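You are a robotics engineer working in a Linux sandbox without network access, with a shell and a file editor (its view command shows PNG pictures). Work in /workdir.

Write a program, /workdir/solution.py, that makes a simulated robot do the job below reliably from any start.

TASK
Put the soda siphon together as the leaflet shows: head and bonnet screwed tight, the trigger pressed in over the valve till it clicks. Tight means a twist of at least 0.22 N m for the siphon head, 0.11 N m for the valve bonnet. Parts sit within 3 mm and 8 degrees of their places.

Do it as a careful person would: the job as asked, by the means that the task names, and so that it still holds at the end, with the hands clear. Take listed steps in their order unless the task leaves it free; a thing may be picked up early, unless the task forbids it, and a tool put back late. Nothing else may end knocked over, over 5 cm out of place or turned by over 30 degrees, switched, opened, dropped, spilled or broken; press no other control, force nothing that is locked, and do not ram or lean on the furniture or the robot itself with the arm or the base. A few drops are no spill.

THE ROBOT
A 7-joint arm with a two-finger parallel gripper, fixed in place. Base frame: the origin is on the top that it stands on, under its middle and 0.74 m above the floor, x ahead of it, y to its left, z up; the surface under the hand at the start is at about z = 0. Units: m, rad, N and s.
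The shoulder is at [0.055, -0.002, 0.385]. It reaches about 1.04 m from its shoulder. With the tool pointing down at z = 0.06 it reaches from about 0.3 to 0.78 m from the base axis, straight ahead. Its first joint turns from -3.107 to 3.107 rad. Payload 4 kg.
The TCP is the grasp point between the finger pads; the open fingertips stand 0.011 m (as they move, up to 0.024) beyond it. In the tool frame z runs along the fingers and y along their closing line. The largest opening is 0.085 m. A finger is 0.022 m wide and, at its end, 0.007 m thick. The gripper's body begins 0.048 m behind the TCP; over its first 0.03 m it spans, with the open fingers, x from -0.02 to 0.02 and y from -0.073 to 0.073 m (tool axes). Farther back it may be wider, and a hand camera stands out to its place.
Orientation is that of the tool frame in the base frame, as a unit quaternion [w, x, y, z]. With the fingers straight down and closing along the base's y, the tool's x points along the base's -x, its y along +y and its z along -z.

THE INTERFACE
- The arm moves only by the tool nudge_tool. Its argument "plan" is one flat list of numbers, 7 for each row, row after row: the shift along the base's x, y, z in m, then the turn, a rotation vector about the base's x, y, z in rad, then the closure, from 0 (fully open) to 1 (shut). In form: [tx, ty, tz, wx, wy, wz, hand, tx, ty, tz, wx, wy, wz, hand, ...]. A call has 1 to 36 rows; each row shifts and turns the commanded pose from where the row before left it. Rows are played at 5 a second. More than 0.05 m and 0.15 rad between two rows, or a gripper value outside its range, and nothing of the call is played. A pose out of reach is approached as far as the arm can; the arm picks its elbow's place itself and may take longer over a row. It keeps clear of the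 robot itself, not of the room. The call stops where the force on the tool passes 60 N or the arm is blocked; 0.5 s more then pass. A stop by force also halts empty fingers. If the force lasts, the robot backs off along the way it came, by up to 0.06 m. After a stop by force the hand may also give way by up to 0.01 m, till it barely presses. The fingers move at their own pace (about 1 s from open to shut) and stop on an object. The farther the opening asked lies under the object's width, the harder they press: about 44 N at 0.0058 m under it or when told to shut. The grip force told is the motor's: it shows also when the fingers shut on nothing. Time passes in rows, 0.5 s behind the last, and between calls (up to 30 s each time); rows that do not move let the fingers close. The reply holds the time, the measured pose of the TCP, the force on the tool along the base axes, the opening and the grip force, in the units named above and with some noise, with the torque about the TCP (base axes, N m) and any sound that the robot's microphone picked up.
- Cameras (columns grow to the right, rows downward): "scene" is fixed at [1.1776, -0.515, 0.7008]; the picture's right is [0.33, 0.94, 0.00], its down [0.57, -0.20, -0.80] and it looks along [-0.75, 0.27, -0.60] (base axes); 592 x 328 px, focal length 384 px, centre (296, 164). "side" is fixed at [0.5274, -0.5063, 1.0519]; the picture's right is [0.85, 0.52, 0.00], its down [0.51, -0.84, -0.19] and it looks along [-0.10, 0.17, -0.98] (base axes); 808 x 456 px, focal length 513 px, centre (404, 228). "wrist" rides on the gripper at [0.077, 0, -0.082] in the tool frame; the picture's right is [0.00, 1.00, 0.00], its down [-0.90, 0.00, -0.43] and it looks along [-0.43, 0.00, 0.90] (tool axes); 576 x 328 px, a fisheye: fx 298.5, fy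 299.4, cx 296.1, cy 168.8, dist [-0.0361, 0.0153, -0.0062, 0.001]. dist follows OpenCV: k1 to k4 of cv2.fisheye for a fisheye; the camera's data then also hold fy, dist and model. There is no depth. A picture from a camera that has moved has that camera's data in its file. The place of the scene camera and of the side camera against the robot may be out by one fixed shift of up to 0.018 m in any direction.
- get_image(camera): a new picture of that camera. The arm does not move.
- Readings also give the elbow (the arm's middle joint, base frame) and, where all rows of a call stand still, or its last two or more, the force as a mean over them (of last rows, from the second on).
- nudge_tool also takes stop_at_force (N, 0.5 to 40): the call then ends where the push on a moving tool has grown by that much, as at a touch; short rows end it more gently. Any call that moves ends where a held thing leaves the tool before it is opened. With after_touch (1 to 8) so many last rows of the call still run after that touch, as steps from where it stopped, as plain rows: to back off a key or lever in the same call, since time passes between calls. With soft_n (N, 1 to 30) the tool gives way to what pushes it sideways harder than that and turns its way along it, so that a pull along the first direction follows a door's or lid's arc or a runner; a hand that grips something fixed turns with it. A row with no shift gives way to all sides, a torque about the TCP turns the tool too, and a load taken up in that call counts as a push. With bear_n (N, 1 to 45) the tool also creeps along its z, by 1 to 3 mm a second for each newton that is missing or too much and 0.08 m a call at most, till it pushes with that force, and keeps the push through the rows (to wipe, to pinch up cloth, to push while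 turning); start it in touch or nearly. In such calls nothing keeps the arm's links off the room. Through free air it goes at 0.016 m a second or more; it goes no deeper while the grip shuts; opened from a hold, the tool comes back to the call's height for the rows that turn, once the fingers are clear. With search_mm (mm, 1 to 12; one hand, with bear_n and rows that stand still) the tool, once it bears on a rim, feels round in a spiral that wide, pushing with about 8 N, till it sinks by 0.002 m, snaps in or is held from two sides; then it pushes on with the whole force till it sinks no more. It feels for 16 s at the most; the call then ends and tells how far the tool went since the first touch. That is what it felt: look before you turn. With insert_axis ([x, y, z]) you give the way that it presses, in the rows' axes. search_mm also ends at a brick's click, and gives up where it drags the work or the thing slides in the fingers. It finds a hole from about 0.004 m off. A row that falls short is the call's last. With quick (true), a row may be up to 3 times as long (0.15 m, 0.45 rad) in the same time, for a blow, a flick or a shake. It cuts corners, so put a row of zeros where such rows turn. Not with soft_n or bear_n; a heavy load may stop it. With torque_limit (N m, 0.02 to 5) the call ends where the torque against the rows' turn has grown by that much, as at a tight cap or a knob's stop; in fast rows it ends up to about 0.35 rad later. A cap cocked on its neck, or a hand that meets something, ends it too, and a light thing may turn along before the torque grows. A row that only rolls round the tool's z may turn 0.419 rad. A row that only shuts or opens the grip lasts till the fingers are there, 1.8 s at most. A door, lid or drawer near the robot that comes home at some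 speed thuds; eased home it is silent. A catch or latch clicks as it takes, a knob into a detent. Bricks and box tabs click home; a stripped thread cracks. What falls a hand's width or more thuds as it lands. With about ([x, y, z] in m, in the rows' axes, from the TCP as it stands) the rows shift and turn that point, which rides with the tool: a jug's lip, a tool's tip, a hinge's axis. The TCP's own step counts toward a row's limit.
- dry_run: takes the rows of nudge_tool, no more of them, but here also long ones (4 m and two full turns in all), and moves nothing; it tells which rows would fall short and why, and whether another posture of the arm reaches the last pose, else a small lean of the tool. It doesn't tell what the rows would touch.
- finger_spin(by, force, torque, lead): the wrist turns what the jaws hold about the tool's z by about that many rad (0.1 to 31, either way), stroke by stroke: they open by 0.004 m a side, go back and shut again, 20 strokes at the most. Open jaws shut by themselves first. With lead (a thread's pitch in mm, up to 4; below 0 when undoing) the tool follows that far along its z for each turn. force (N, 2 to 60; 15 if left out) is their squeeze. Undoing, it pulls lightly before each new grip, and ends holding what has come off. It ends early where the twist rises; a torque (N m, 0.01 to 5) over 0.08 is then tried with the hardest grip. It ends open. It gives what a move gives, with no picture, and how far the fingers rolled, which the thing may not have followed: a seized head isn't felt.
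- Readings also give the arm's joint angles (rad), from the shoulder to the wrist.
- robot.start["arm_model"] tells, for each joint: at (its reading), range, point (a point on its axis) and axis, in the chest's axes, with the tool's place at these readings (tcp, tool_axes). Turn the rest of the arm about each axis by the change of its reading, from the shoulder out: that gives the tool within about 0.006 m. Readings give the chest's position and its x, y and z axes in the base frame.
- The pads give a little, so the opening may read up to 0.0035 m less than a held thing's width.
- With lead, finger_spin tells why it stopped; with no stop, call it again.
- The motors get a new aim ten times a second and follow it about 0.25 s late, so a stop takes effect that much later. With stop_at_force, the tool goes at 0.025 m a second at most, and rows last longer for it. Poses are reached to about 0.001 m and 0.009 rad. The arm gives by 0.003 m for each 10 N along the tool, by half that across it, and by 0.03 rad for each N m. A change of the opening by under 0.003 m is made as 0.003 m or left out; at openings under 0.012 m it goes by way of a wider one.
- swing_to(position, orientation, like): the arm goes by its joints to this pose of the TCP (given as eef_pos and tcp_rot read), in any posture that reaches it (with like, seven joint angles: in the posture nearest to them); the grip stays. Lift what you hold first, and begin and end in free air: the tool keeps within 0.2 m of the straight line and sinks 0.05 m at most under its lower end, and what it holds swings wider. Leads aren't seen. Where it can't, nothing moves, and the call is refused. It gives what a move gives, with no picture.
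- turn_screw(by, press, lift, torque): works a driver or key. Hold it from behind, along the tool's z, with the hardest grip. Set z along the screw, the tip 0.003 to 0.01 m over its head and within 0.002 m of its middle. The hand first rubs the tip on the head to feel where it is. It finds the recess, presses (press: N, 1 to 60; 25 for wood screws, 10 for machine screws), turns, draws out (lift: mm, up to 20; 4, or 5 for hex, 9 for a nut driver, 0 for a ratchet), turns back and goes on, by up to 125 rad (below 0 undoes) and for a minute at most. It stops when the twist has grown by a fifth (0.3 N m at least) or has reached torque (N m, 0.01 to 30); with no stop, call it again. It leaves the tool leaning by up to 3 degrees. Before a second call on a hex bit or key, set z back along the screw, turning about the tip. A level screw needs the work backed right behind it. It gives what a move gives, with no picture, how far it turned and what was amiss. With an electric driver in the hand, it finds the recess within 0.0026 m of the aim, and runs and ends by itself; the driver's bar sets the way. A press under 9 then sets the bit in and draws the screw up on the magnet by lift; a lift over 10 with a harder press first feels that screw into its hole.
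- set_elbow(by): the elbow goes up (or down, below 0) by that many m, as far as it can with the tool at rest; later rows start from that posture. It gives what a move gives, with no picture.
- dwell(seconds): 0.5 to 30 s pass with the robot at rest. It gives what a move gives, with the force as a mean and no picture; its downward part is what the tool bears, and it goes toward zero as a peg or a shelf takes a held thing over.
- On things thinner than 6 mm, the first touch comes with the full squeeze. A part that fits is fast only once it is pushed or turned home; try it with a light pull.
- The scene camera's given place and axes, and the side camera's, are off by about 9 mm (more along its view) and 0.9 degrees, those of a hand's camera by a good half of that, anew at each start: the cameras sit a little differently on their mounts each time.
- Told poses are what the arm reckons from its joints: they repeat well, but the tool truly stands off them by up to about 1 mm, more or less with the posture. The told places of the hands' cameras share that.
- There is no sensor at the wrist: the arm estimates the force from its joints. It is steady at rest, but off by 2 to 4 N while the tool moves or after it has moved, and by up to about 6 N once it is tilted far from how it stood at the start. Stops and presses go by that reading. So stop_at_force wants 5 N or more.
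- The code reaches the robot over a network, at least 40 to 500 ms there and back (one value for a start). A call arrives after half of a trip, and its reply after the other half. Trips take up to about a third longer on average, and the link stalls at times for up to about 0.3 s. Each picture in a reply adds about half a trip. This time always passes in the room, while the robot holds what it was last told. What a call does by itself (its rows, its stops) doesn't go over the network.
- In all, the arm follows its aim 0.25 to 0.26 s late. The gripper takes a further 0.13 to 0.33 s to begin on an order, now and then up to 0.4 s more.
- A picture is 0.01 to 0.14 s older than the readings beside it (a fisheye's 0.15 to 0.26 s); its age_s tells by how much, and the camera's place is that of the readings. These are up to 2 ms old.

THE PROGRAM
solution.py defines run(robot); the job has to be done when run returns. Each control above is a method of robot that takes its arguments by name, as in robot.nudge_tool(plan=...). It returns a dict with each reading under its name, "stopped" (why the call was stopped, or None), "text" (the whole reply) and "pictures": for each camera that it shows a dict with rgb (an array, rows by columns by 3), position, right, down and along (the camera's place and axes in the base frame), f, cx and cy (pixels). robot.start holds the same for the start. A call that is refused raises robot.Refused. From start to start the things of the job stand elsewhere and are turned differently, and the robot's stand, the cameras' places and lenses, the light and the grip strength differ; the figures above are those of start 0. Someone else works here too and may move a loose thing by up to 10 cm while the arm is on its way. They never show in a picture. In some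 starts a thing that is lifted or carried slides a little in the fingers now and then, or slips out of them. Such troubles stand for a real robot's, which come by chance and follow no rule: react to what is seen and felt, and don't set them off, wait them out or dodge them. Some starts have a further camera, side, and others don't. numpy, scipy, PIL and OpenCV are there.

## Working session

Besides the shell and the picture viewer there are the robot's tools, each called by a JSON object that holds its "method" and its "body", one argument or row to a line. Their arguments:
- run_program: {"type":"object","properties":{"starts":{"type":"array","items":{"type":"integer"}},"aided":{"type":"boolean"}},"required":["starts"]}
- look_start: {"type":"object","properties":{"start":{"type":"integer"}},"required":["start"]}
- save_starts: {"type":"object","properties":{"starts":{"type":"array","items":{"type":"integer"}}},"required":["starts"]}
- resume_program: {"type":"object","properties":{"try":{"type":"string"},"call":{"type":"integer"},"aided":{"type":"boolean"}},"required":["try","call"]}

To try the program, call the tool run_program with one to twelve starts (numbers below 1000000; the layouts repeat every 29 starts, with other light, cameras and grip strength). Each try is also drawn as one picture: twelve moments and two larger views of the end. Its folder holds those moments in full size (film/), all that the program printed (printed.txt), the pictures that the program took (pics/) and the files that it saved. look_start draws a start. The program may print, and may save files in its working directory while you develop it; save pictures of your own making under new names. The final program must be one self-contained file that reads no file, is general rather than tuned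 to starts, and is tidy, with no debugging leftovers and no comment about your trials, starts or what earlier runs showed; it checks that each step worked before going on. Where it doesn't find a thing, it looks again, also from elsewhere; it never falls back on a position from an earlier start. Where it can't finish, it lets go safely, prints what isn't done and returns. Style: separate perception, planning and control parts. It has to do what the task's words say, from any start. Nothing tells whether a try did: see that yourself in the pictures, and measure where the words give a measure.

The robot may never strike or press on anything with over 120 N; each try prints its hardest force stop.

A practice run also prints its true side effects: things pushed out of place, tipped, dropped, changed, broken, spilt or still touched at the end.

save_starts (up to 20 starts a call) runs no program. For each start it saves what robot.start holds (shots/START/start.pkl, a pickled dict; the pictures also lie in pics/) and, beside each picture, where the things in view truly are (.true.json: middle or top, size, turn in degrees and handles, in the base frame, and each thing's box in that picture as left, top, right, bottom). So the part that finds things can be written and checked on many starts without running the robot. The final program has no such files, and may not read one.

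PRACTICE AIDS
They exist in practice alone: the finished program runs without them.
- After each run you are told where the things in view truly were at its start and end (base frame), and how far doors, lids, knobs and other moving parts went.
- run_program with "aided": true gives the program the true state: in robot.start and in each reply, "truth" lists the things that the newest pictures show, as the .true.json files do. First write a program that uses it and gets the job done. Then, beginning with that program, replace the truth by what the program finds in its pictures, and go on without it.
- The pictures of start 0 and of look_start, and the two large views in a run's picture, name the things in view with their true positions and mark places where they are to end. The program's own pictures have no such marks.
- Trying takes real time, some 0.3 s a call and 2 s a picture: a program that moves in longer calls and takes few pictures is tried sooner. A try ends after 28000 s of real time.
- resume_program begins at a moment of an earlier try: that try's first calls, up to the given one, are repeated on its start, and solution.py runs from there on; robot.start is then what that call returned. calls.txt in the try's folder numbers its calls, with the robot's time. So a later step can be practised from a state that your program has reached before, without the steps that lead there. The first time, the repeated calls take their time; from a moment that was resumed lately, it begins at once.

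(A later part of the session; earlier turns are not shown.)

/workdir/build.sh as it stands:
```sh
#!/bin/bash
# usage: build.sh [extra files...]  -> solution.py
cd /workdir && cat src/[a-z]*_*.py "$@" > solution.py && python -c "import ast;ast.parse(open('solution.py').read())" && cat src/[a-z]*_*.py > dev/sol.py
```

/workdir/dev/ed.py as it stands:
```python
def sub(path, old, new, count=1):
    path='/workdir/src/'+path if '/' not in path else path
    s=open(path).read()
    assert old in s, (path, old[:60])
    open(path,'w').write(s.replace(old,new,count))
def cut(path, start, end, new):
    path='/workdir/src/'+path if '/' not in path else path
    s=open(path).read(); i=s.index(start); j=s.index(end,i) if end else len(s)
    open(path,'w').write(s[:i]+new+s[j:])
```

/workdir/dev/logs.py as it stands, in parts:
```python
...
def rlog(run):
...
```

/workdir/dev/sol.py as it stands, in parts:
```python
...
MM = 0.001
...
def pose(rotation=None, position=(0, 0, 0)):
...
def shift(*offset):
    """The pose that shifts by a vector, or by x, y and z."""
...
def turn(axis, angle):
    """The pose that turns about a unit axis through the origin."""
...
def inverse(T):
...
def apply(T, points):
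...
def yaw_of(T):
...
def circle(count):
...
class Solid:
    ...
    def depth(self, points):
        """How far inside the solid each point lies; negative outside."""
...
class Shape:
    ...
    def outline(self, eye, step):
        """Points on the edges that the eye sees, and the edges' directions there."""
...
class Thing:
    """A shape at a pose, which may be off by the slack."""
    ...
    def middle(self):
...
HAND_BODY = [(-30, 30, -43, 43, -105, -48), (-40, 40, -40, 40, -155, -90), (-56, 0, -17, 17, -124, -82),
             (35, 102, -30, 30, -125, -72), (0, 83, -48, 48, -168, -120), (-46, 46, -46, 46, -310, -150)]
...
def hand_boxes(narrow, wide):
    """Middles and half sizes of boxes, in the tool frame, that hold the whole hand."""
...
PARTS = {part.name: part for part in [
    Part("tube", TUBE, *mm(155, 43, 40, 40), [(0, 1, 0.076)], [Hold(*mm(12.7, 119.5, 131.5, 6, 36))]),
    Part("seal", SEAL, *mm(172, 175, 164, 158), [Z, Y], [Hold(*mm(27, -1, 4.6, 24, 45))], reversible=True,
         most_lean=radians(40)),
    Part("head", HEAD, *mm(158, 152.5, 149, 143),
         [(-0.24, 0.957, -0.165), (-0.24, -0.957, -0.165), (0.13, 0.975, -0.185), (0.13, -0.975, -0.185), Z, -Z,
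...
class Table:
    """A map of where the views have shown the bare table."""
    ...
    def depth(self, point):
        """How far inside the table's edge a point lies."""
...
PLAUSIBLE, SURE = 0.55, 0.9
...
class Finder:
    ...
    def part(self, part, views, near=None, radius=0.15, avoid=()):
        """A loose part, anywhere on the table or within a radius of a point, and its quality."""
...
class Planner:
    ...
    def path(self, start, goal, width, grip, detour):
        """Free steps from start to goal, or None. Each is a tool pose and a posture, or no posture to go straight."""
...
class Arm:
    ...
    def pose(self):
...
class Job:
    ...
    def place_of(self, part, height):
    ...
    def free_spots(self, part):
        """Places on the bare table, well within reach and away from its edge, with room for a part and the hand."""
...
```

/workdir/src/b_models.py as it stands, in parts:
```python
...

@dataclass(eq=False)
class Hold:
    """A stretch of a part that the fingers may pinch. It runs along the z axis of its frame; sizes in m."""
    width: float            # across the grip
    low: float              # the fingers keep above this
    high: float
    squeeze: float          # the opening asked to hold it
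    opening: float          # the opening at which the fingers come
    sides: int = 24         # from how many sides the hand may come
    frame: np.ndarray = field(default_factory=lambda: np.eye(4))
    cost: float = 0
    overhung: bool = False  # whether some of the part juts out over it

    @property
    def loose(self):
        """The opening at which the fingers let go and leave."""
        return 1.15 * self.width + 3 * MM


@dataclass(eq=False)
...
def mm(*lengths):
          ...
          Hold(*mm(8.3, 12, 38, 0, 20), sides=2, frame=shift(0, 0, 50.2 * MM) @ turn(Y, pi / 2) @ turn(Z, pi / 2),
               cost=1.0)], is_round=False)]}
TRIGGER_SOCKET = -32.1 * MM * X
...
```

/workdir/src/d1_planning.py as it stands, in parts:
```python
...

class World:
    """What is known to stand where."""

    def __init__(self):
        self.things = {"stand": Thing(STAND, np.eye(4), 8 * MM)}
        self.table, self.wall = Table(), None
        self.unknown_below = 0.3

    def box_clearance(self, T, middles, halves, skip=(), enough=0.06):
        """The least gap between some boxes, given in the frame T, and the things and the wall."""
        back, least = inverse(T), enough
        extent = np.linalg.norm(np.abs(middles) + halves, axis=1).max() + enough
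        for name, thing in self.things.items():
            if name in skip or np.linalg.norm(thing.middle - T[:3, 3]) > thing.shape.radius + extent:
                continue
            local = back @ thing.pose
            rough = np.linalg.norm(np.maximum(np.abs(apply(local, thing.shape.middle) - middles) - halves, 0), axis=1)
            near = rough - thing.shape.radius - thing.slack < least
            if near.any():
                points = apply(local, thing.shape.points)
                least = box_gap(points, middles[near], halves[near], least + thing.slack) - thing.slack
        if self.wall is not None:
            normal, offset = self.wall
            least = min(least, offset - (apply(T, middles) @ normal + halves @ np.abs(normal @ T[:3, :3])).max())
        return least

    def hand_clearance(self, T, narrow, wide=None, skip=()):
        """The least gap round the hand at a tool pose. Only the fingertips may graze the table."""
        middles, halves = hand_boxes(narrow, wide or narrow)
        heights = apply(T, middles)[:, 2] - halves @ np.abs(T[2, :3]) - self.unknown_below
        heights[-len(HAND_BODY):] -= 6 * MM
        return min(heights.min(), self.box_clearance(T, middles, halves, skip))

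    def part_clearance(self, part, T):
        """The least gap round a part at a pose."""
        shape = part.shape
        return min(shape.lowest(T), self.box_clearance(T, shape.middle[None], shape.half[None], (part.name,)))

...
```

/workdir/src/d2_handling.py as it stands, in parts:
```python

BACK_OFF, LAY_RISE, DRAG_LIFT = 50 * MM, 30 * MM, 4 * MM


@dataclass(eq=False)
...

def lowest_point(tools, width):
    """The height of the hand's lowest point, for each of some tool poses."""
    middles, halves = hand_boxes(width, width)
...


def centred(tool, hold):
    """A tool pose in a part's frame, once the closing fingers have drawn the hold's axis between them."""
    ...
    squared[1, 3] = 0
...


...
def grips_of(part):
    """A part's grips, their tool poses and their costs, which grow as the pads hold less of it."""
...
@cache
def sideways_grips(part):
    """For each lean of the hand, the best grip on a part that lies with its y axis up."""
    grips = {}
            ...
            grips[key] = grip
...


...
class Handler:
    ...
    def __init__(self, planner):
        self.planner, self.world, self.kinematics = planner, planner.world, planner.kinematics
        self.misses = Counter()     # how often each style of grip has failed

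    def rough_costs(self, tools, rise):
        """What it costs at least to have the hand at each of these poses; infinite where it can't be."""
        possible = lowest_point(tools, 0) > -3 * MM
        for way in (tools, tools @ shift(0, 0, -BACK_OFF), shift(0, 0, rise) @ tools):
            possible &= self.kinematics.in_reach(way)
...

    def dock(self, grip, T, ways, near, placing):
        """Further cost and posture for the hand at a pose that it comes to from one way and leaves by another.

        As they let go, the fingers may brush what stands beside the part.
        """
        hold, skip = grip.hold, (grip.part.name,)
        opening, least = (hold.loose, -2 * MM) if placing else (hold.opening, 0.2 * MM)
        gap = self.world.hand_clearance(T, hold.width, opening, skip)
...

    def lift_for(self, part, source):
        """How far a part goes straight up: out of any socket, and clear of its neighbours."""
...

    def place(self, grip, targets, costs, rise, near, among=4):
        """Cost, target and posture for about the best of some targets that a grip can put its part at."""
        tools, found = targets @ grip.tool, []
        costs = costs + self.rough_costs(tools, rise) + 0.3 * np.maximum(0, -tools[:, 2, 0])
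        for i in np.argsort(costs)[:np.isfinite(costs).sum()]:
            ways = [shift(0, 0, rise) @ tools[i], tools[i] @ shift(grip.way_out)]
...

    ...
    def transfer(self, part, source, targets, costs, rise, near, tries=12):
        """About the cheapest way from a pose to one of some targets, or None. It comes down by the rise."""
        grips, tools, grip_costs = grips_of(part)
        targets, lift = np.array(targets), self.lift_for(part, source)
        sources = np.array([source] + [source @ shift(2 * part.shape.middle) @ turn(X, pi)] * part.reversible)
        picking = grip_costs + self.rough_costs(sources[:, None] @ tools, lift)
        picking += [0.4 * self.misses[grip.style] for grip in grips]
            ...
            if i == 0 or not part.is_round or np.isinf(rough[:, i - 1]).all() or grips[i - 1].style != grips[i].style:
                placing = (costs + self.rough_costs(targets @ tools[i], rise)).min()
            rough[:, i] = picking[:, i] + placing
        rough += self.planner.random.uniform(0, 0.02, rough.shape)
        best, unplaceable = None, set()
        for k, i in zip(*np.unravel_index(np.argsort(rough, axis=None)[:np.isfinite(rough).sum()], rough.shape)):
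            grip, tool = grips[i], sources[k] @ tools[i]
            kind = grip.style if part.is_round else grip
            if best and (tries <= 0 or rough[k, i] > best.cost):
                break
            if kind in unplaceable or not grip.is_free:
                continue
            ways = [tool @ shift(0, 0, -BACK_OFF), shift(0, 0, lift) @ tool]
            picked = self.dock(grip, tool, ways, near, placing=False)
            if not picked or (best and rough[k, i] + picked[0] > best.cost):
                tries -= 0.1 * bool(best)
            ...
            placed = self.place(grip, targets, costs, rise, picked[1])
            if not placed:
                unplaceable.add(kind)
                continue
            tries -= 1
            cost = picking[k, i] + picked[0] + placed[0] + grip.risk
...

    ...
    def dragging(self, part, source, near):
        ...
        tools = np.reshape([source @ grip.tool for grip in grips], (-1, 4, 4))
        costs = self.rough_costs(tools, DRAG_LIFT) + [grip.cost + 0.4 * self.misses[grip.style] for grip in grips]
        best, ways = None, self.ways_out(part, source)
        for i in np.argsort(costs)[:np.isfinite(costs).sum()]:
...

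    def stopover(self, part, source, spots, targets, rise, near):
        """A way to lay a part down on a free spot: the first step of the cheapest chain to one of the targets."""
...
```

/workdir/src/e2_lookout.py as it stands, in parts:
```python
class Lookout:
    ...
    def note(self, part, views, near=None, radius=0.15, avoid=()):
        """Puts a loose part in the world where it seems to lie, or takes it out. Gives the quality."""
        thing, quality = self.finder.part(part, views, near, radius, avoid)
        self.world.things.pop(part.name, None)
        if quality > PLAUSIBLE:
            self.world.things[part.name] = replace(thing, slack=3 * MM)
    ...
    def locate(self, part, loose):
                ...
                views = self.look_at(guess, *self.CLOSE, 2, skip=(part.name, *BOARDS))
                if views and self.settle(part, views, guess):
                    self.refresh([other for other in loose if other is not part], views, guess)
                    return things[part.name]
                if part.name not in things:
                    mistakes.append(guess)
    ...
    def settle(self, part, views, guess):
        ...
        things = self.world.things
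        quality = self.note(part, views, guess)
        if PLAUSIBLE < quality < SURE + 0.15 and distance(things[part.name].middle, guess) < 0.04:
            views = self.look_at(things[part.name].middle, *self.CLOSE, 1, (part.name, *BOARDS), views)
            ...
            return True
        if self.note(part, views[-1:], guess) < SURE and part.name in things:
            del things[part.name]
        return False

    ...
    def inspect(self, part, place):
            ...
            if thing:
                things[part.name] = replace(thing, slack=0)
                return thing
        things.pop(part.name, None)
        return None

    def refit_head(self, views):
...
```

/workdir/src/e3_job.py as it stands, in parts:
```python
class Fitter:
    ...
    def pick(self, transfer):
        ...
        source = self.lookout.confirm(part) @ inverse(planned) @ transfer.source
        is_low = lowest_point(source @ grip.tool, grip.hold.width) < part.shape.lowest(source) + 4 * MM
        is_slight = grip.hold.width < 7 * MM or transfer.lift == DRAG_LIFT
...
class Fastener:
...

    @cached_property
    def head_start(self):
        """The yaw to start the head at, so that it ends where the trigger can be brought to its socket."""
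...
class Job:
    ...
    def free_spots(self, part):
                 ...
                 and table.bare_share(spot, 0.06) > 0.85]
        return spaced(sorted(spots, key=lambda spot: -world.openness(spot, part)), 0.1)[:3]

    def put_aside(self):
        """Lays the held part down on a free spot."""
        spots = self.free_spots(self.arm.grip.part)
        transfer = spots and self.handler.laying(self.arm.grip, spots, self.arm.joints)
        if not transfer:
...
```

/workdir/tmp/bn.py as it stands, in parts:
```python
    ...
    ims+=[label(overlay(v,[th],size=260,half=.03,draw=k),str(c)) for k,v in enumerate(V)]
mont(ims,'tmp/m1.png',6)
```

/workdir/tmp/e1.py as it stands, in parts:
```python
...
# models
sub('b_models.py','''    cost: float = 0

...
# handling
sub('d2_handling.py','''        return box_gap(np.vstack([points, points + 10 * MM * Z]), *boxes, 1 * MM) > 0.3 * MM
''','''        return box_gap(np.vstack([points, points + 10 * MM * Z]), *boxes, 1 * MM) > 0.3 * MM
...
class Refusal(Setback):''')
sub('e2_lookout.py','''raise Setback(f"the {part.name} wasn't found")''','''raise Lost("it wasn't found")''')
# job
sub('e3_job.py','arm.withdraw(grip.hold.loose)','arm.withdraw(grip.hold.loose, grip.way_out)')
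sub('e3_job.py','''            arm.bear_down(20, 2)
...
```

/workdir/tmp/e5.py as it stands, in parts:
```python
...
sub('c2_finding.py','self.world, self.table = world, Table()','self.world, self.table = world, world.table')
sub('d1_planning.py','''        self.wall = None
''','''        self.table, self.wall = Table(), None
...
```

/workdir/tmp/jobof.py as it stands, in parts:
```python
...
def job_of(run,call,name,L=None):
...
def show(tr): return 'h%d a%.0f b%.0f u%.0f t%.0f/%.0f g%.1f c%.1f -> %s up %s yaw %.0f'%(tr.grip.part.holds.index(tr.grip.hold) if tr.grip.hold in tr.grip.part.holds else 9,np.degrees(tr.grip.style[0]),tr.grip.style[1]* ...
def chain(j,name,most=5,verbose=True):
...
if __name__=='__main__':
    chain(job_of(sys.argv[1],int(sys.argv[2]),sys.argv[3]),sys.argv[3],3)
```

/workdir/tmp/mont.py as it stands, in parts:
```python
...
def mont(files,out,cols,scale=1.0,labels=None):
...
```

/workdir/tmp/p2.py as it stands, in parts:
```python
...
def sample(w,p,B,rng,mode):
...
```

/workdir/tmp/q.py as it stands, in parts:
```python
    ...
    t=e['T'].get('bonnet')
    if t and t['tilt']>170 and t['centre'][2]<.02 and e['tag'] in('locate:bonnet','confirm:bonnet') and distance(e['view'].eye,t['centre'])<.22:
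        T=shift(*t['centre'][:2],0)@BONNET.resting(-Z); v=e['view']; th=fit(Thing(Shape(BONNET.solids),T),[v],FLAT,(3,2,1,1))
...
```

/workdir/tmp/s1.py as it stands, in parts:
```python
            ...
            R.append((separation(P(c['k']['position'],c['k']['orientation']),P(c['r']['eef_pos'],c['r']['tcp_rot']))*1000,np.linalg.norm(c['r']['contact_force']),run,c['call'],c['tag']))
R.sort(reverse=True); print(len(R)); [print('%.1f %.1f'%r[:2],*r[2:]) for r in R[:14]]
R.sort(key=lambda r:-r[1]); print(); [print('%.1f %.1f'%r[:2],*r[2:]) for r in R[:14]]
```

```bash
cd /workdir && export OMP_NUM_THREADS=1; cat > /tmp/e.py <<'EOF'
from ed import *
sub('d1_planning.py','''class World:
    """What is known to stand where."""
''','''def lowest_point(tools, narrow, wide=None, margin=6 * MM):
    """The height of the hand's lowest point, for each of some tool poses, with a margin under all but the fingers."""
    middles, halves = hand_boxes(narrow, wide or narrow)
    heights = tools[..., 2, 3, None] + tools[..., 2, :3] @ middles.T - np.abs(tools[..., 2, :3]) @ halves.T
    heights[..., -len(HAND_BODY):] -= margin
    return heights.min(axis=-1)


class World:
    """What is known to stand where."""
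''')
sub('d1_planning.py','''        self.table, self.wall = Table(), None
        self.unknown_below = 0.3
''','''        self.doubtful = []      # names and things that the arm keeps clear of while a part is sought
        self.table, self.wall = Table(), None
        self.unknown_below = 0.3

    def forget(self, name):
        """Takes out a part that is no longer seen, though it may still be there."""
        if name in self.things:
            self.doubtful.append((name, self.things.pop(name)))
''')
sub('d1_planning.py','''        for name, thing in self.things.items():
            if name in skip or''','''        for name, thing in [*self.things.items(), *self.doubtful]:
            if name in skip or''')
cut('d1_planning.py','''        """The least gap round the hand at a tool pose. Only''','''    def part_clearance''','''        """The least gap round the hand at a tool pose."""
        return min(lowest_point(T, narrow, wide) - self.unknown_below,
                   self.box_clearance(T, *hand_boxes(narrow, wide or narrow), skip))

''')
cut('d2_handling.py','def lowest_point(','def centred(','')
sub('d2_handling.py','''    def rough_costs(self, tools, rise):
        """What it costs at least to have the hand at each of these poses; infinite where it can't be."""
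        possible = lowest_point(tools, 0) > -3 * MM
''','''    def rough_costs(self, tools, rise, width, least):
        """What it costs at least to have the hand at each of these poses; infinite where it can't be."""
        possible = lowest_point(tools, width) > least
''')
sub('d2_handling.py','''BACK_OFF, LAY_RISE, DRAG_LIFT = 50 * MM, 30 * MM, 4 * MM
''','''BACK_OFF, LAY_RISE, DRAG_LIFT = 50 * MM, 30 * MM, 4 * MM
PICKING_GAP, PLACING_GAP = 0.2 * MM, -2 * MM    # as they let go, the fingers may brush what stands beside the part
''')
sub('d2_handling.py','''leaves by another.

        As they let go, the fingers may brush what stands beside the part.
        """
''','''leaves by another."""
''')
sub('d2_handling.py','(hold.loose, -2 * MM) if placing else (hold.opening, 0.2 * MM)','(hold.loose, PLACING_GAP) if placing else (hold.opening, PICKING_GAP)')
sub('d2_handling.py','''        costs = costs + self.rough_costs(tools, rise) + 0.3 * np.maximum(0, -tools[:, 2, 0])
''','''        costs = costs + self.rough_costs(tools, rise, grip.hold.width, PLACING_GAP) + 0.3 * (-tools[:, 2, 0]).clip(0)
''')
sub('d2_handling.py','''        targets, lift = np.array(targets), self.lift_for(part, source)
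''','''        targets, lift, width = np.array(targets), self.lift_for(part, source), part.holds[0].width
''')
sub('d2_handling.py','self.rough_costs(sources[:, None] @ tools, lift)','self.rough_costs(sources[:, None] @ tools, lift, width, PICKING_GAP)')
sub('d2_handling.py','self.rough_costs(targets @ tools[i], rise))','self.rough_costs(targets @ tools[i], rise, width, PLACING_GAP))')
sub('d2_handling.py','best, unplaceable = None, set()','best, awkward = None, set()')
sub('d2_handling.py','if kind in unplaceable or','if kind in awkward or')
sub('d2_handling.py','''            if not placed:
                unplaceable.add(kind)
                continue
''','''            if not placed or picking[k, i] + placed[0] > rough[k, i] + 2.5:
                awkward.add(kind)
            if not placed:
                continue
''')
sub('d2_handling.py','''        costs = self.rough_costs(tools, DRAG_LIFT) + [grip.cost + 0.4 * self.misses[grip.style] for grip in grips]
''','''        costs = self.rough_costs(tools, DRAG_LIFT, 0, -3 * MM)
        costs += [grip.cost + 0.4 * self.misses[grip.style] for grip in grips]
''')
cut('d2_handling.py','    def stopover(',None,'''    def chain_costs(self, part, lays, targets, rise, near):
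        """About what it costs to get a part from each of some lays to a target: at once, and by way of other lays."""
        grips, tools, grip_costs = grips_of(part)
        handling = np.array([self.rough_costs(lay @ tools, LAY_RISE, part.holds[0].width, PICKING_GAP)
                             for lay in lays]) + grip_costs + 1
        members = {}
        for i in np.flatnonzero(np.isfinite(handling).any(axis=0)):
            if grips[i].is_free and grips[i].cost < 1.5:
                members.setdefault(grips[i].style if part.is_round else grips[i], []).append(i)
        handling = np.array([handling[:, group].min(axis=1) for group in members.values()]).T
        placings = {}
        for grip in (grips[group[0]] for group in members.values()):
            if grip.style not in placings:
                placings[grip.style] = (self.place(grip, targets, 0, rise, near, 1) or [np.inf])[0]
        onward = np.array([placings[grips[group[0]].style] for group in members.values()])
        at_once = remaining = (handling + onward).min(axis=1)
        for _ in range(2):
            onward = np.minimum(onward, (handling + remaining[:, None]).min(axis=0))
            remaining = (handling + onward).min(axis=1)
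        return at_once, remaining

    def stopover(self, part, source, spots, targets, rise, near):
        """A way to lay a part down on a free spot: the first step of the cheapest chain to one of the targets.

        It shuns the poses from which the part has needed a stopover before.
        """
        self.dead_ends.append((part, source))
        lays = self.lays(part, spots)
        at_once, remaining = self.chain_costs(part, lays[:, 0], targets, rise, near)

        def alike(T):
            return (np.abs(lays - T).max(axis=2) < [0.35, 0.35, 0.35, 0.04]).all(axis=2).any(axis=1)

        costs = remaining + sum(2.0 * alike(T) for other, T in self.dead_ends if other is part)
        for _ in range(10):
            first = self.transfer(part, source, lays.reshape(-1, 4, 4), np.repeat(costs, lays.shape[1]), LAY_RISE, near)
            if not first or np.all((remaining < at_once)[alike(first.target)]):
                break
            last = self.transfer(part, first.target, targets, 0, rise, first.place_posture)
            if last and last.cost < costs[alike(first.target)].min() + 1:
                break
            costs[alike(first.target)] = last.cost if last else np.inf
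        return first
''')
sub('d2_handling.py','''        self.misses = Counter()     # how often each style of grip has failed
''','''        self.misses = Counter()     # how often each style of grip has failed
        self.dead_ends = []         # parts, and poses from which they needed a stopover
''')
sub('e3_job.py','lowest_point(source @ grip.tool, grip.hold.width) <','lowest_point(source @ grip.tool, grip.hold.width, margin=0) <')
# lookout
sub('e2_lookout.py','''        thing, quality = self.finder.part(part, views, near, radius, avoid)
        self.world.things.pop(part.name, None)
''','''        thing, quality = self.finder.part(part, views, near, radius, avoid) if views else (None, -1)
        self.world.forget(part.name)
''')
sub('e2_lookout.py','''views, guess)
                    return things[part.name]
''','''views, guess)
                    self.world.doubtful.clear()
                    return things[part.name]
''')
sub('e2_lookout.py','''        quality = self.note(part, views, guess)
        if PLAUSIBLE''','''        quality, least = self.note(part, views, guess), SURE
        if PLAUSIBLE''')
sub('e2_lookout.py','''            quality = self.note(part, views, guess)
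        if quality > SURE and''','''            quality, least = self.note(part, views, guess), PLAUSIBLE
        if quality > least and''')
sub('e2_lookout.py','''< SURE and part.name in things:
            del things[part.name]
''','''< SURE:
            self.world.forget(part.name)
''')
sub('e2_lookout.py','''slack=0)
                return thing
        things.pop(part.name, None)
''','''slack=0)
                self.world.doubtful.clear()
                return thing
        self.world.forget(part.name)
''')
EOF
PYTHONPATH=dev python /tmp/e.py && ./build.sh && sed -i 's/sys.argv\[3\],3)/sys.argv[3],6)/' tmp/jobof.py && (python tmp/jobof.py 038_start57 694 bonnet > tmp/a.txt & python tmp/jobof.py 038_start57 1212 trigger; wait; cat tmp/a.txt; python tmp/jobof.py 038_start57 1265 trigger)
```

```text
lay_down h1 a80 b4 u0 t10/10 g1.2 c10.5 -> [ 387. -378.] up [ 0. -1.  0.] yaw -45 7s
lay_down h1 a80 b4 u0 t10/10 g1.2 c9.8 -> [ 373. -351.] up [ 0. -1.  0.] yaw -90 6s
lay_down h1 a80 b4 u0 t10/10 g1.2 c9.9 -> [ 295. -301.] up [ 0. -1.  0.] yaw -45 4s
lay_down h1 a80 b4 u0 t10/10 g1.2 c10.2 -> [ 200. -289.] up [ 0. -1.  0.] yaw -135 6s
lay_down h1 a72 b4 u0 t18/80 g1.2 c10.5 -> [ 396. -365.] up [0.5 0.  0.8] yaw -135 6s
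lay_down h0 a60 b4 u0 t65/65 g0.2 c10.1 -> [ 413. -372.] up [0.5 0.  0.8] yaw -90 4s
lay_down h0 a120 b0 u2 t60/30 g0.4 c4.9 -> [ 137. -528.] up [-1.   0.3  0. ] yaw 135 7s
h0 a90 b-8 u0 t0/90 g-0.3 c1.6 -> [ 325. -452.] up [0. 0. 1.] yaw 24 1s
lay_down h1 a80 b4 u0 t10/10 g1.2 c9.9 -> [ 387. -378.] up [ 0. -1.  0.] yaw -45 5s
lay_down h1 a80 b4 u0 t10/10 g1.2 c9.9 -> [ 295. -301.] up [ 0. -1.  0.] yaw -45 6s
lay_down h1 a80 b4 u0 t10/10 g1.2 c10.1 -> [ 200. -289.] up [ 0. -1.  0.] yaw -135 6s
lay_down h1 a80 b4 u0 t10/10 g1.2 c10.5 -> [ 291. -244.] up [ 0. -1.  0.] yaw -135 6s
lay_down h0 a60 b8 u2 t30/65 g1.3 c9.5 -> [ 254. -315.] up [0.5 0.  0.8] yaw 0 7s
lay_down h0 a60 b4 u0 t65/65 g0.2 c9.8 -> [ 413. -372.] up [0.5 0.  0.8] yaw -90 4s
```

```bash
cd /workdir && export OMP_NUM_THREADS=1; cat > /tmp/d.py <<'EOF'
import sys; sys.path[:0]=['dev','tmp']
from jobof import *
j=job_of('038_start57',1265,'trigger'); p=PARTS['trigger']; h=j.handler; near=j.arm.joints
spots=j.free_spots(p); lays=h.lays(p,spots); targets=np.array([j.place_of(p,p.release)])
print(spots,targets[0][:3,3],np.degrees(yaw_of(targets[0])),{n:t.middle for n,t in j.world.things.items()}, j.world.wall)
a,r=h.chain_costs(p,lays[:,0],targets,p.rise,near); src=j.world.things['trigger'].pose
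for k in range(40):
    d=h.transfer(p,lays[k,0],targets,0,p.rise,near); f=h.transfer(p,src,lays[k],0,LAY_RISE,near)
    print(k,lays[k,0][2,:3],'%.1f %.1f'%(a[k],r[k]),d and show(d)[:34],'| in:',f and show(f)[:34])
G={}
for g in grips_of(p)[0]:
    if g.is_free and g.cost<1.5:
        pl=h.place(g,targets,0,p.rise,near)
        if pl: G.setdefault((p.holds.index(g.hold),round(np.degrees(g.style[0])),round(g.style[3]),round(g.style[5])),[]).append(round(float(pl[0]),1))
for k in sorted(G): print(k,min(G[k]),len(G[k]))
EOF
python /tmp/d.py
```

```text
[array([ 0.32, -0.27,  0.  ]), array([ 0.41, -0.35,  0.  ]), array([ 0.23, -0.31,  0.  ])] [ 0.32 -0.48  0.18] 83.98689442529562 {'stand': array([-0.01,  0.07,  0.21]), 'bottle': array([ 0.33, -0.45,  0.08]), 'holder': array([ 0.33, -0.45,  0.01]), 'leaflet': array([ 0.55, -0.27,  0.13]), 'tube board': array([ 0.08, -0.33,  0.04]), 'pin board': array([ 0.5 , -0.61,  0.02]), 'tube': array([ 0.33, -0.45,  0.11]), 'seal': array([ 0.33, -0.45,  0.16]), 'head': array([ 0.33, -0.44,  0.17]), 'stem': array([ 0.33, -0.45,  0.2 ]), 'spring': array([ 0.33, -0.45,  0.2 ]), 'bonnet': array([ 0.14, -0.52,  0.01]), 'trigger': array([ 0.4 , -0.35,  0.01])} (array([0.71, 0.71, 0.  ]), np.float64(0.3641600032692527))
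0 [0. 1. 0.] 3.0 3.0 h0 a80 b4 u0 t10/80 g0.2 c2.2 -> [ | in: None
1 [0. 1. 0.] 3.0 3.0 h0 a80 b4 u0 t10/80 g0.2 c2.1 -> [ | in: None
2 [0. 1. 0.] 3.0 3.0 h0 a80 b4 u0 t10/80 g0.2 c2.3 -> [ | in: None
3 [0. 1. 0.] 3.0 3.0 h0 a72 b4 u0 t18/72 g0.2 c3.0 -> [ | in: None
4 [0. 1. 0.] 3.1 3.1 h0 a90 b2 u0 t0/90 g0.1 c3.2 -> [  | in: None
5 [0. 1. 0.] 3.1 3.1 h0 a90 b2 u0 t0/90 g0.1 c3.0 -> [  | in: None
6 [0. 1. 0.] 3.1 3.1 h0 a90 b2 u0 t0/90 g0.1 c2.9 -> [  | in: None
7 [0. 1. 0.] 3.0 3.0 h0 a72 b4 u0 t18/72 g0.2 c2.5 -> [ | in: None
8 [ 0. -1.  0.] inf 8.3 None | in: h0 a90 b2 u2 t0/0 g0.1 c1.0 -> [ 3
9 [ 0. -1.  0.] inf 8.3 None | in: h0 a90 b2 u2 t0/0 g0.1 c1.2 -> [ 3
10 [ 0. -1.  0.] inf 8.5 None | in: h0 a90 b2 u2 t0/0 g0.1 c1.2 -> [ 3
11 [ 0. -1.  0.] inf 8.4 None | in: h0 a90 b2 u2 t0/0 g0.1 c1.3 -> [ 3
12 [ 0. -1.  0.] inf 8.4 None | in: h0 a90 b2 u2 t0/0 g0.1 c1.3 -> [ 3
13 [ 0. -1.  0.] inf 8.3 None | in: h0 a90 b2 u2 t0/0 g0.1 c1.3 -> [ 2
14 [ 0. -1.  0.] inf 8.3 None | in: h0 a90 b2 u2 t0/0 g0.1 c1.2 -> [ 2
15 [ 0. -1.  0.] inf 8.3 None | in: h0 a90 b2 u2 t0/0 g0.1 c1.1 -> [ 2
16 [ 0.  0. -1.] inf 8.3 None | in: None
17 [ 0.  0. -1.] inf 9.3 None | in: None
18 [ 0.  0. -1.] inf 7.2 None | in: None
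19 [ 0.  0. -1.] inf 7.1 None | in: None
20 [ 0.  0. -1.] inf 7.2 None | in: None
21 [ 0.  0. -1.] inf 9.3 None | in: None
22 [ 0.  0. -1.] inf 7.2 None | in: None
23 [ 0.  0. -1.] inf 7.1 None | in: None
24 [ 0.5   0.   -0.87] inf 8.3 None | in: None
25 [ 0.5   0.   -0.87] inf 8.2 None | in: None
26 [ 0.5   0.   -0.87] inf 8.3 None | in: None
27 [ 0.5   0.   -0.87] inf 8.4 None | in: None
28 [ 0.5   0.   -0.87] inf 8.3 None | in: None
29 [ 0.5   0.   -0.87] inf 8.2 None | in: None
30 [ 0.5   0.   -0.87] inf 8.3 None | in: None
31 [ 0.5   0.   -0.87] inf 8.4 None | in: None
32 [0.53 0.   0.84] 3.4 3.4 None | in: None
33 [0.53 0.   0.84] inf 8.0 None | in: None
34 [0.53 0.   0.84] 3.1 3.1 h0 a60 b4 u0 t65/60 g0.2 c2.8 -> [ | in: None
35 [0.53 0.   0.84] 3.1 3.1 None | in: None
36 [0.53 0.   0.84] inf 6.5 None | in: None
37 [0.53 0.   0.84] inf 8.0 None | in: None
38 [0.53 0.   0.84] 3.1 3.1 None | in: None
39 [0.53 0.   0.84] 3.1 3.1 None | in: None
(0, 60, 0, 0) 1.5 4
(0, 60, 3, 0) 1.6 4
(0, 66, 0, 0) 1.6 6
(0, 66, 3, 0) 1.7 6
(0, 72, 0, 0) 1.7 8
(0, 72, 3, 0) 1.8 8
(0, 80, 0, 0) 1.9 9
(0, 80, 3, 0) 2.0 9
(0, 90, 0, 0) 2.1 9
(0, 90, 3, 0) 2.2 9
(0, 100, 0, 0) 2.3 4
(0, 100, 3, 0) 2.4 4
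(0, 108, 0, 0) 2.5 4
(0, 108, 3, 0) 2.8 4
```

```bash
cd /workdir && export OMP_NUM_THREADS=1; cat > /tmp/e.py <<'EOF'
from ed import *
sub('d2_handling.py','''        self.dead_ends = []         # parts, and poses from which they needed a stopover
''','')
cut('d2_handling.py','    def chain_costs(',None,'''    def stopover(self, part, source, spots, targets, rise, near):
        """A way to lay a part down on a free spot: the first step of the cheapest chain to one of the targets.

        The chains are ranked by rough costs. The steps of the best one are checked in full, until one holds.
        """
        kinds, sources = kinds_of_grips(part), like_poses(part, source)
        stations = [*sources, *self.lays(part, spots)[:, 0]]
        lifts = [self.lift_for(part, T) for T in sources] + [LAY_RISE] * (len(stations) - len(sources))
        tools = np.array([[grip.tool for grip in kind] for kind in kinds])
        handling = np.array([self.rough_costs(T @ tools, lift, part.holds[0].width, PICKING_GAP)
                             for T, lift in zip(stations, lifts)]) + [[kind[0].cost + 1.5] for kind in kinds]
        handling += np.linspace(0, 0.5, len(stations))[:, None, None]
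        placing = np.array([(self.place(kind[0], targets, 0, rise, near, 1) or [np.inf])[0] for kind in kinds])
        postures = {}
        while chain := cheapest_chain(handling, placing, len(sources)):
            unchecked = [step for step in chain if step not in postures]
            if not unchecked:
                (start, kind, one), (lay, _, other) = chain[:2]
                cost = sum(handling[step] - 0.5 for step in chain) + placing[chain[-1][1]]
                return Transfer(kinds[kind][one], stations[start], stations[lay] @ tools[kind, other]
                                @ inverse(tools[kind, one]), lifts[start], postures[chain[0]], postures[chain[1]], cost)
            for step in unchecked:
                picked = self.pick(kinds[step[1]][step[2]], stations[step[0]], lifts[step[0]], near)
                further, postures[step] = picked or (np.inf, None)
                handling[step] += further - 1
                if not picked:
                    break
        return None
''')
sub('d2_handling.py','''@dataclass
class Transfer:''','''def like_poses(part, T):
    """A part's pose and, if the part is alike at both ends, that pose reversed."""
    return np.array([T] + [T @ shift(2 * part.shape.middle) @ turn(X, pi)] * part.reversible)


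def cheapest_chain(handling, placing, starts):
    """The steps of the cheapest chain of picks and lays, with one to three lays; none if there is no chain.

    A step is a station, a kind of grip and a grip of that kind, and handling holds each step's cost. The chain
    begins at one of the first few stations. Placing holds what each kind of grip costs at the goal.
    """
    costs, picks, lays = handling.min(axis=2), [], []
    for _ in range(4):
        picks.append(costs + placing)
        lays.append(costs[starts:] + picks[-1][starts:].min(axis=1, keepdims=True))
        placing = lays[-1].min(axis=0)
    least, count, station = min((picks[n][start].min(), n, start) for n in (1, 2, 3) for start in range(starts))
    steps = [(station, picks[count][station].argmin())]
    for n in reversed(range(count)):
        station = starts + lays[n][:, steps[-1][1]].argmin()
        steps += [(station, steps[-1][1]), (station, picks[n][station].argmin())]
    return [(*step, handling[step].argmin()) for step in steps if least < np.inf]


@dataclass
class Transfer:''')
sub('d2_handling.py','''@cache
def sideways_grips''','''@cache
def kinds_of_grips(part):
    """The fairly good grips, in lists of those that are the same but for a turn of a round part about its axis."""
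    kinds = {}
    for grip in grips_of(part)[0]:
        kinds.setdefault(grip.kind, []).append(grip)
    return [kind for kind in kinds.values() if kind[0].cost < 1.5 and kind[0].is_free and kind[0].risk < 0.5]


@cache
def sideways_grips''')
sub('d2_handling.py','''    @cached_property
    def is_free(self):''','''    @property
    def kind(self):
        return self.style if self.part.is_round else self

    @cached_property
    def is_free(self):''')
sub('d2_handling.py','''    def place(self, grip,''','''    def pick(self, grip, source, lift, near):
        """Further cost and posture for taking a part with a grip, or None."""
        tool = source @ grip.tool
        return self.dock(grip, tool, [tool @ shift(0, 0, -BACK_OFF), shift(0, 0, lift) @ tool], near, placing=False)

    def place(self, grip,''')
sub('d2_handling.py','''        sources = np.array([source] + [source @ shift(2 * part.shape.middle) @ turn(X, pi)] * part.reversible)
''','''        sources = like_poses(part, source)
''')
sub('d2_handling.py','''            grip, tool = grips[i], sources[k] @ tools[i]
            kind = grip.style if part.is_round else grip
''','''            grip = grips[i]
''')
sub('d2_handling.py','if kind in awkward or','if grip.kind in awkward or')
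sub('d2_handling.py','awkward.add(kind)','awkward.add(grip.kind)')
sub('d2_handling.py','''            ways = [tool @ shift(0, 0, -BACK_OFF), shift(0, 0, lift) @ tool]
            picked = self.dock(grip, tool, ways, near, placing=False)
''','''            picked = self.pick(grip, sources[k], lift, near)
''')
sub('b_models.py','''               cost=1.0)], is_round=False)]}''','''               cost=1.0),
          Hold(*mm(13, -6, 20, 0, 26), sides=2, frame=shift(0, 0, 50.2 * MM) @ turn(Y, pi / 2), cost=0.5)],
         is_round=False)]}''')
sub('e3_job.py','''0.1)[:3]''','''0.1)[:6]''')
sub('e3_job.py','''self.free_spots(self.arm.grip.part)
''','''self.free_spots(self.arm.grip.part)[:3]
''')
EOF
PYTHONPATH=dev python /tmp/e.py && ./build.sh && (python tmp/jobof.py 038_start57 694 bonnet > tmp/a.txt & python tmp/jobof.py 038_start57 1212 trigger; wait; cat tmp/a.txt; python tmp/jobof.py 038_start57 1265 trigger)
```

```text
lay_down h1 a80 b4 u2 t10/85 g1.2 c7.5 -> [ 216. -583.] up [ 0.5 -0.   0.8] yaw 180 5s
h2 a80 b-4 u0 t22/10 g0.3 c1.1 -> [ 322. -484.] up [0. 0. 1.] yaw 84 0s
lay_down h0 a120 b0 u2 t60/30 g0.4 c5.4 -> [ 134. -520.] up [-1.   0.3  0. ] yaw 90 4s
h0 a90 b-8 u0 t0/90 g-0.3 c1.6 -> [ 325. -452.] up [0. 0. 1.] yaw 24 1s
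lay_down h1 a80 b4 u2 t10/85 g1.2 c7.2 -> [ 216. -583.] up [ 0.5 -0.   0.8] yaw 180 5s
h2 a72 b-4 u0 t14/18 g0.3 c1.4 -> [ 322. -484.] up [0. 0. 1.] yaw 84 0s
```

```bash
cd /workdir && export OMP_NUM_THREADS=1; cat > /tmp/e.py <<'EOF'
from ed import *
sub('d2_handling.py','''        placing = np.array([(self.place(kind[0], targets, 0, rise, near, 1) or [np.inf])[0] for kind in kinds])
        postures = {}
''','''        placings = {style: self.place(grip, targets, 0, rise, near, 1) or [np.inf]
                    for style, grip in {kind[0].style: kind[0] for kind in kinds}.items()}
        placing, postures = np.array([placings[kind[0].style][0] for kind in kinds]), {}
''')
EOF
PYTHONPATH=dev python /tmp/e.py && ./build.sh; cat > tmp/p4.py <<'EOF'
# chains of moves from the logged poses ("as") and from random dropped poses
import sys; sys.path[:0]=['dev','tmp']
from jobof import *
from p2 import sample
for run in sys.argv[1].split(','):
    L=rlog(run)
    for k,n in enumerate(PARTS):
        E=[e for e in L if e['tag']=='confirm:'+n]
        if not E or (sys.argv[2]!='all' and n not in sys.argv[2].split(',')): continue
        for mode in sys.argv[3].split(','):
            j=job_of(run,E[0]['call']-1,n,L); w=j.world; p=PARTS[n]; by='-'
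            if mode!='as':
                rng=np.random.default_rng([int(run[-2:]),k,len(mode)])
                for _ in range(20):
                    src,by=sample(w,p,j.lookout.bench,rng,mode.rstrip('_'))
                    if src is not None and w.table.depth(src[:3,3])>.02: break
                else: continue
                w.things[n]=Thing(p.shape,src,.003)
            up=w.things[n].pose[2,:3].round(1); r=hypot(*w.things[n].middle[:2]); out=chain(j,n,5,False)
            print(run,n,mode,by.replace(' ','_'),'steps',len(out) if out[-1]!='NONE' else 'NONE','r%.2f'%r,up,' | '.join(o.split(' ->')[0]+' '+o.split()[-1] for o in out),flush=True)
EOF
cat > tmp/pp.sh <<'EOF'
#!/bin/bash
# usage: pp.sh SCRIPT OUT [args]
export OMP_NUM_THREADS=1; cd /workdir; s=$1; o=$2; shift; shift
A=033_start23,033_start27,033_start29,033_start32,033_start34,035_start30,035_start31,035_start37,035_start38,035_start40,035_start41,038_start46
B=035_start42,035_start43,038_start47,038_start49,038_start50,038_start51,038_start52,038_start53,038_start54,038_start55,038_start56,038_start57,038_start58
(python $s $A "$@" > tmp/a.txt 2>&1 & python $s $B "$@" > tmp/b.txt 2>&1; wait); cat tmp/a.txt tmp/b.txt > $o
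EOF
chmod +x tmp/pp.sh; time tmp/pp.sh tmp/p4.py tmp/p4.txt all as,any; awk '{print $2,$3,$6}' tmp/p4.txt | sort | uniq -c | awk '{printf "%s %s:%s x%s; ",$2,$3,$4,$1}'; echo; grep -v "steps 1" tmp/p4.txt | cut -c1-220
```

```text
bonnet any:1 x14; bonnet any:2 x7; bonnet as:1 x21; head any:1 x19; head any:2 x5; head as:1 x24; seal any:1 x22; seal any:2 x1; seal any:NONE x1; seal as:1 x24; spring any:1 x21; spring as:1 x21; stem any:1 x18; stem any:2 x1; stem any:3 x1; stem any:4 x1; stem as:1 x21; trigger any:1 x13; trigger any:2 x6; trigger any:3 x2; trigger as:1 x19; trigger as:2 x2; tube any:1 x19; tube any:2 x2; tube any:3 x2; tube any:5 x1; tube as:1 x24; 
033_start23 stem any - steps 3 r0.23 [ 0.   1.  -0.1] drag h9 a32 b2900 u0 t32/32 g0.0 c1.0 8s | lay_down h0 a108 b6 u0 t14/14 g1.5 c8.8 3s | h0 a90 b4 u0 t4/90 g0.2 c2.5 1s
033_start23 bonnet any - steps 2 r0.79 [ 0.  0. -1.] lay_down h0 a120 b0 u2 t60/30 g0.4 c4.9 6s | h0 a90 b-8 u0 t0/90 g-0.3 c1.6 1s
033_start23 trigger as - steps 2 r0.72 [0. 1. 0.] lay_down h0 a90 b0 u0 t0/0 g0.0 c3.6 6s | h0 a72 b4 u2 t18/72 g0.3 c2.9 0s
033_start23 trigger any - steps 2 r0.76 [ 0.  0. -1.] lay_down h0 a120 b8 u5 t60/30 g1.4 c8.0 4s | h0 a72 b4 u2 t18/72 g0.3 c2.9 0s
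033_start27 bonnet any - steps 2 r0.63 [ 0.  0. -1.] lay_down h0 a120 b0 u2 t60/30 g0.4 c5.1 3s | h0 a60 b0 u0 t30/60 g0.1 c1.5 1s
033_start29 seal any - steps 2 r0.60 [0. 0. 1.] drag h9 a-10 b6000 u0 t10/10 g0.8 c1.5 4s | h0 a0 b0 u2 t0/0 g0.8 c1.6 0s
033_start29 head any - steps 2 r0.65 [ 0.  0. -1.] lay_down h0 a135 b0 u0 t45/35 g0.0 c4.1 17s | h0 a90 b-8 u0 t13/90 g-0.3 c2.1 1s
033_start29 bonnet any - steps 2 r0.57 [ 0.  0. -1.] lay_down h0 a150 b0 u2 t30/60 g0.6 c5.8 3s | h0 a60 b0 u0 t30/60 g0.1 c1.9 1s
033_start34 bonnet any - steps 2 r0.33 [ 0.  0. -1.] lay_down h0 a120 b0 u2 t60/30 g0.4 c4.6 3s | h0 a90 b-8 u0 t0/90 g-0.3 c1.5 1s
035_start30 head any - steps 2 r0.85 [-0.2 -1.  -0.2] drag h9 a20 b5200 u0 t20/20 g0.5 c1.2 17s | h0 a100 b2 u0 t16/100 g0.1 c3.3 1s
035_start30 stem any - steps 2 r0.88 [ 0.   1.  -0.1] drag h9 a32 b5500 u0 t32/32 g0.0 c1.4 3s | h0 a90 b4 u0 t4/90 g0.2 c3.1 0s
035_start31 tube any - steps 2 r0.32 [0.  1.  0.1] drag h9 a-10 b-1400 u0 t10/10 g0.0 c0.4 4s | h0 a72 b2 u0 t14/72 g0.2 c1.9 0s
035_start37 trigger any - steps 3 r0.67 [ 0.  0. -1.] lay_down h0 a165 b0 u2 t15/33 g0.0 c8.3 3s | lay_down h2 a0 b0 u11 t60/58 g1.0 c6.1 3s | h2 a80 b-4 u0 t22/10 g0.3 c1.6 0s
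035_start40 tube any - steps 2 r0.37 [0.  1.  0.1] drag h9 a20 b2500 u0 t20/20 g0.0 c1.1 5s | h0 a80 b2 u0 t16/80 g0.2 c2.5 0s
035_start40 trigger any - steps 2 r0.53 [ 0.  0. -1.] lay_down h0 a120 b8 u5 t60/30 g1.4 c7.7 3s | h0 a80 b4 u0 t10/80 g0.2 c2.4 0s
035_start41 tube any - steps 3 r0.80 [0.  1.  0.1] drag h9 a10 b300 u0 t10/10 g0.0 c0.3 2s | drag h9 a10 b300 u0 t10/10 g0.0 c0.3 2s | h0 a90 b0 u0 t16/90 g0.0 c2.6 0s
035_start41 stem any - steps 4 r0.92 [ 0.   1.  -0.1] drag h9 a45 b-300 u0 t45/45 g1.0 c2.2 3s | drag h9 a20 b500 u0 t20/20 g0.0 c0.5 3s | drag h9 a20 b500 u0 t20/20 g0.0 c0.5 3s | h0 a90 b4 u0 t4/90 g0.2 c2.5 0s
035_start41 bonnet any - steps 2 r0.89 [0. 1. 0.] lay_down h0 a120 b0 u0 t30/30 g0.1 c3.2 3s | h0 a90 b-8 u0 t0/90 g-0.3 c1.6 1s
035_start41 trigger any - steps 2 r0.85 [0.5 0.  0.8] drag h9 a45 b-400 u0 t45/45 g0.0 c1.4 4s | h2 a80 b-4 u0 t22/10 g0.3 c2.2 0s
035_start42 head any - steps 2 r0.56 [ 0.  0. -1.] lay_down h0 a108 b-8 u0 t72/10 g-0.0 c4.8 18s | h0 a80 b-4 u0 t22/80 g-0.1 c2.6 1s
038_start47 seal any - steps NONE r0.48 [0. 0. 1.] NONE NONE
038_start49 trigger as - steps 2 r0.34 [0. 1. 0.] lay_down h0 a90 b0 u0 t0/0 g0.0 c5.1 6s | h0 a80 b4 u0 t10/80 g0.2 c2.8 0s
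038_start50 tube any - steps 3 r0.94 [0.  1.  0.1] drag h9 a32 b-1000 u0 t32/32 g0.0 c1.3 3s | drag h9 a10 b-1000 u0 t10/10 g0.0 c0.8 5s | h0 a90 b0 u0 t16/90 g0.0 c3.1 0s
038_start50 trigger any - steps 3 r0.78 [ 0.  0. -1.] lay_down h0 a165 b0 u2 t15/33 g0.0 c7.5 3s | lay_down h2 a0 b0 u11 t60/58 g1.0 c6.2 4s | h2 a80 b-4 u0 t22/10 g0.3 c1.1 0s
038_start51 bonnet any - steps 2 r0.78 [ 0.  0. -1.] lay_down h0 a120 b0 u2 t60/30 g0.4 c4.8 4s | h0 a90 b-8 u0 t0/90 g-0.3 c1.6 1s
038_start51 trigger any - steps 2 r0.38 [ 0.  0. -1.] lay_down h0 a108 b4 u11 t72/18 g0.7 c7.1 4s | h0 a80 b4 u0 t10/80 g0.2 c2.4 0s
038_start52 tube any - steps 5 r0.25 [0.  1.  0.1] drag h9 a-32 b6300 u0 t32/32 g0.0 c0.9 4s | drag h9 a-32 b6100 u0 t32/32 g0.0 c0.9 4s | drag h9 a-32 b6300 u0 t32/32 g0.0 c0.9 4s | drag h9 a-32 b6100 u0 t32/32 g0.0 c0.
038_start52 trigger any - steps 2 r0.32 [ 0.  0. -1.] lay_down h0 a120 b8 u5 t60/30 g1.4 c7.8 3s | h0 a80 b4 u0 t10/80 g0.2 c2.4 0s
038_start53 head any - steps 2 r0.93 [-0.2 -1.  -0.2] drag h9 a32 b5500 u0 t32/32 g0.0 c0.8 8s | h0 a80 b2 u0 t25/80 g0.1 c2.5 0s
038_start55 bonnet any - steps 2 r0.92 [ 0.  0. -1.] lay_down h0 a120 b0 u2 t60/30 g0.4 c5.1 3s | h0 a60 b0 u0 t30/60 g0.1 c1.7 0s
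038_start56 head any - steps 2 r0.86 [ 0.1  1.  -0.2] lay_down h0 a120 b0 u0 t21/21 g0.0 c3.2 7s | h0 a90 b-8 u0 t13/90 g-0.3 c1.6 0s
038_start57 trigger any - steps 2 r0.85 [ 0. -1.  0.] lay_down h0 a60 b8 u0 t30/65 g1.3 c7.0 4s | h2 a80 b-4 u0 t22/10 g0.3 c1.2 0s
real	4m6.149s
user	7m37.790s
sys	0m5.406s
```

```bash
cd /workdir && export OMP_NUM_THREADS=1; grep -h "transfer trigger" runs/033_start23/trace.txt runs/038_start49/trace.txt; cat > /tmp/d.py <<'EOF'
import sys; sys.path[:0]=['dev','tmp']
from jobof import *
from p2 import sample
import matplotlib; matplotlib.use('Agg')
EOF
python /tmp/d.py 2>&1 | tail -1; cat > /tmp/d.py <<'EOF'
import sys; sys.path[:0]=['dev','tmp']
from jobof import *
from p2 import sample
ims=[]
for run,n in (('038_start52','tube'),('038_start47','seal')):
    L=rlog(run); k=list(PARTS).index(n); E=[e for e in L if e['tag']=='confirm:'+n]
    j=job_of(run,E[0]['call']-1,n,L); w=j.world; p=PARTS[n]; rng=np.random.default_rng([int(run[-2:]),k,3])
    for _ in range(20):
        src,by=sample(w,p,j.lookout.bench,rng,'any')
        if src is not None and w.table.depth(src[:3,3])>.02: break
    w.things[n]=Thing(p.shape,src,.003); im=np.full((700,700,3),255,np.uint8)
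    def draw(t,c):
        for x,y,z in apply(t.pose,t.shape.points): cv2.circle(im,(int(350+(x-src[0,3])*1000),int(350-(y-src[1,3])*1000)),1,c,-1)
    for m,t in w.things.items(): draw(t,(0,0,255) if m==n else (120,120,120))
    cv2.polylines(im,[np.int32(350+(w.table.outline[:,0]-src[:2,3])*[1000,-1000])],True,(0,150,0))
    chain(j,n,3); draw(w.things[n],(255,0,0)); ims.append(im)
mont(ims,'tmp/m1.png',2)
EOF
python /tmp/d.py
```

```text
[299 756s] transfer trigger NONE
[299 756s] transfer trigger a90 back2 up0 tilt0 g0.1 c4.0
[325 804s] transfer trigger a72 back4 up2 tilt18 g0.2 c3.0
[570 1364s] transfer trigger NONE
[570 1364s] transfer trigger a90 back2 up0 tilt0 g0.1 c5.1
[599 1430s] transfer trigger NONE
[599 1430s] transfer trigger a90 back2 up0 tilt0 g0.1 c5.3
[627 1481s] transfer trigger a66 back6 up2 tilt24 g0.9 c3.5
ModuleNotFoundError: No module named 'matplotlib'
drag h9 a-32 b6300 u0 t32/32 g0.0 c0.9 -> [290. -75.] up [0.  1.  0.1] yaw -127 3s
drag h9 a-32 b6100 u0 t32/32 g0.0 c0.9 -> [ 290. -115.] up [0.  1.  0.1] yaw -127 4s
drag h9 a-32 b6300 u0 t32/32 g0.0 c0.9 -> [290. -75.] up [0.  1.  0.1] yaw -127 3s
NONE
```

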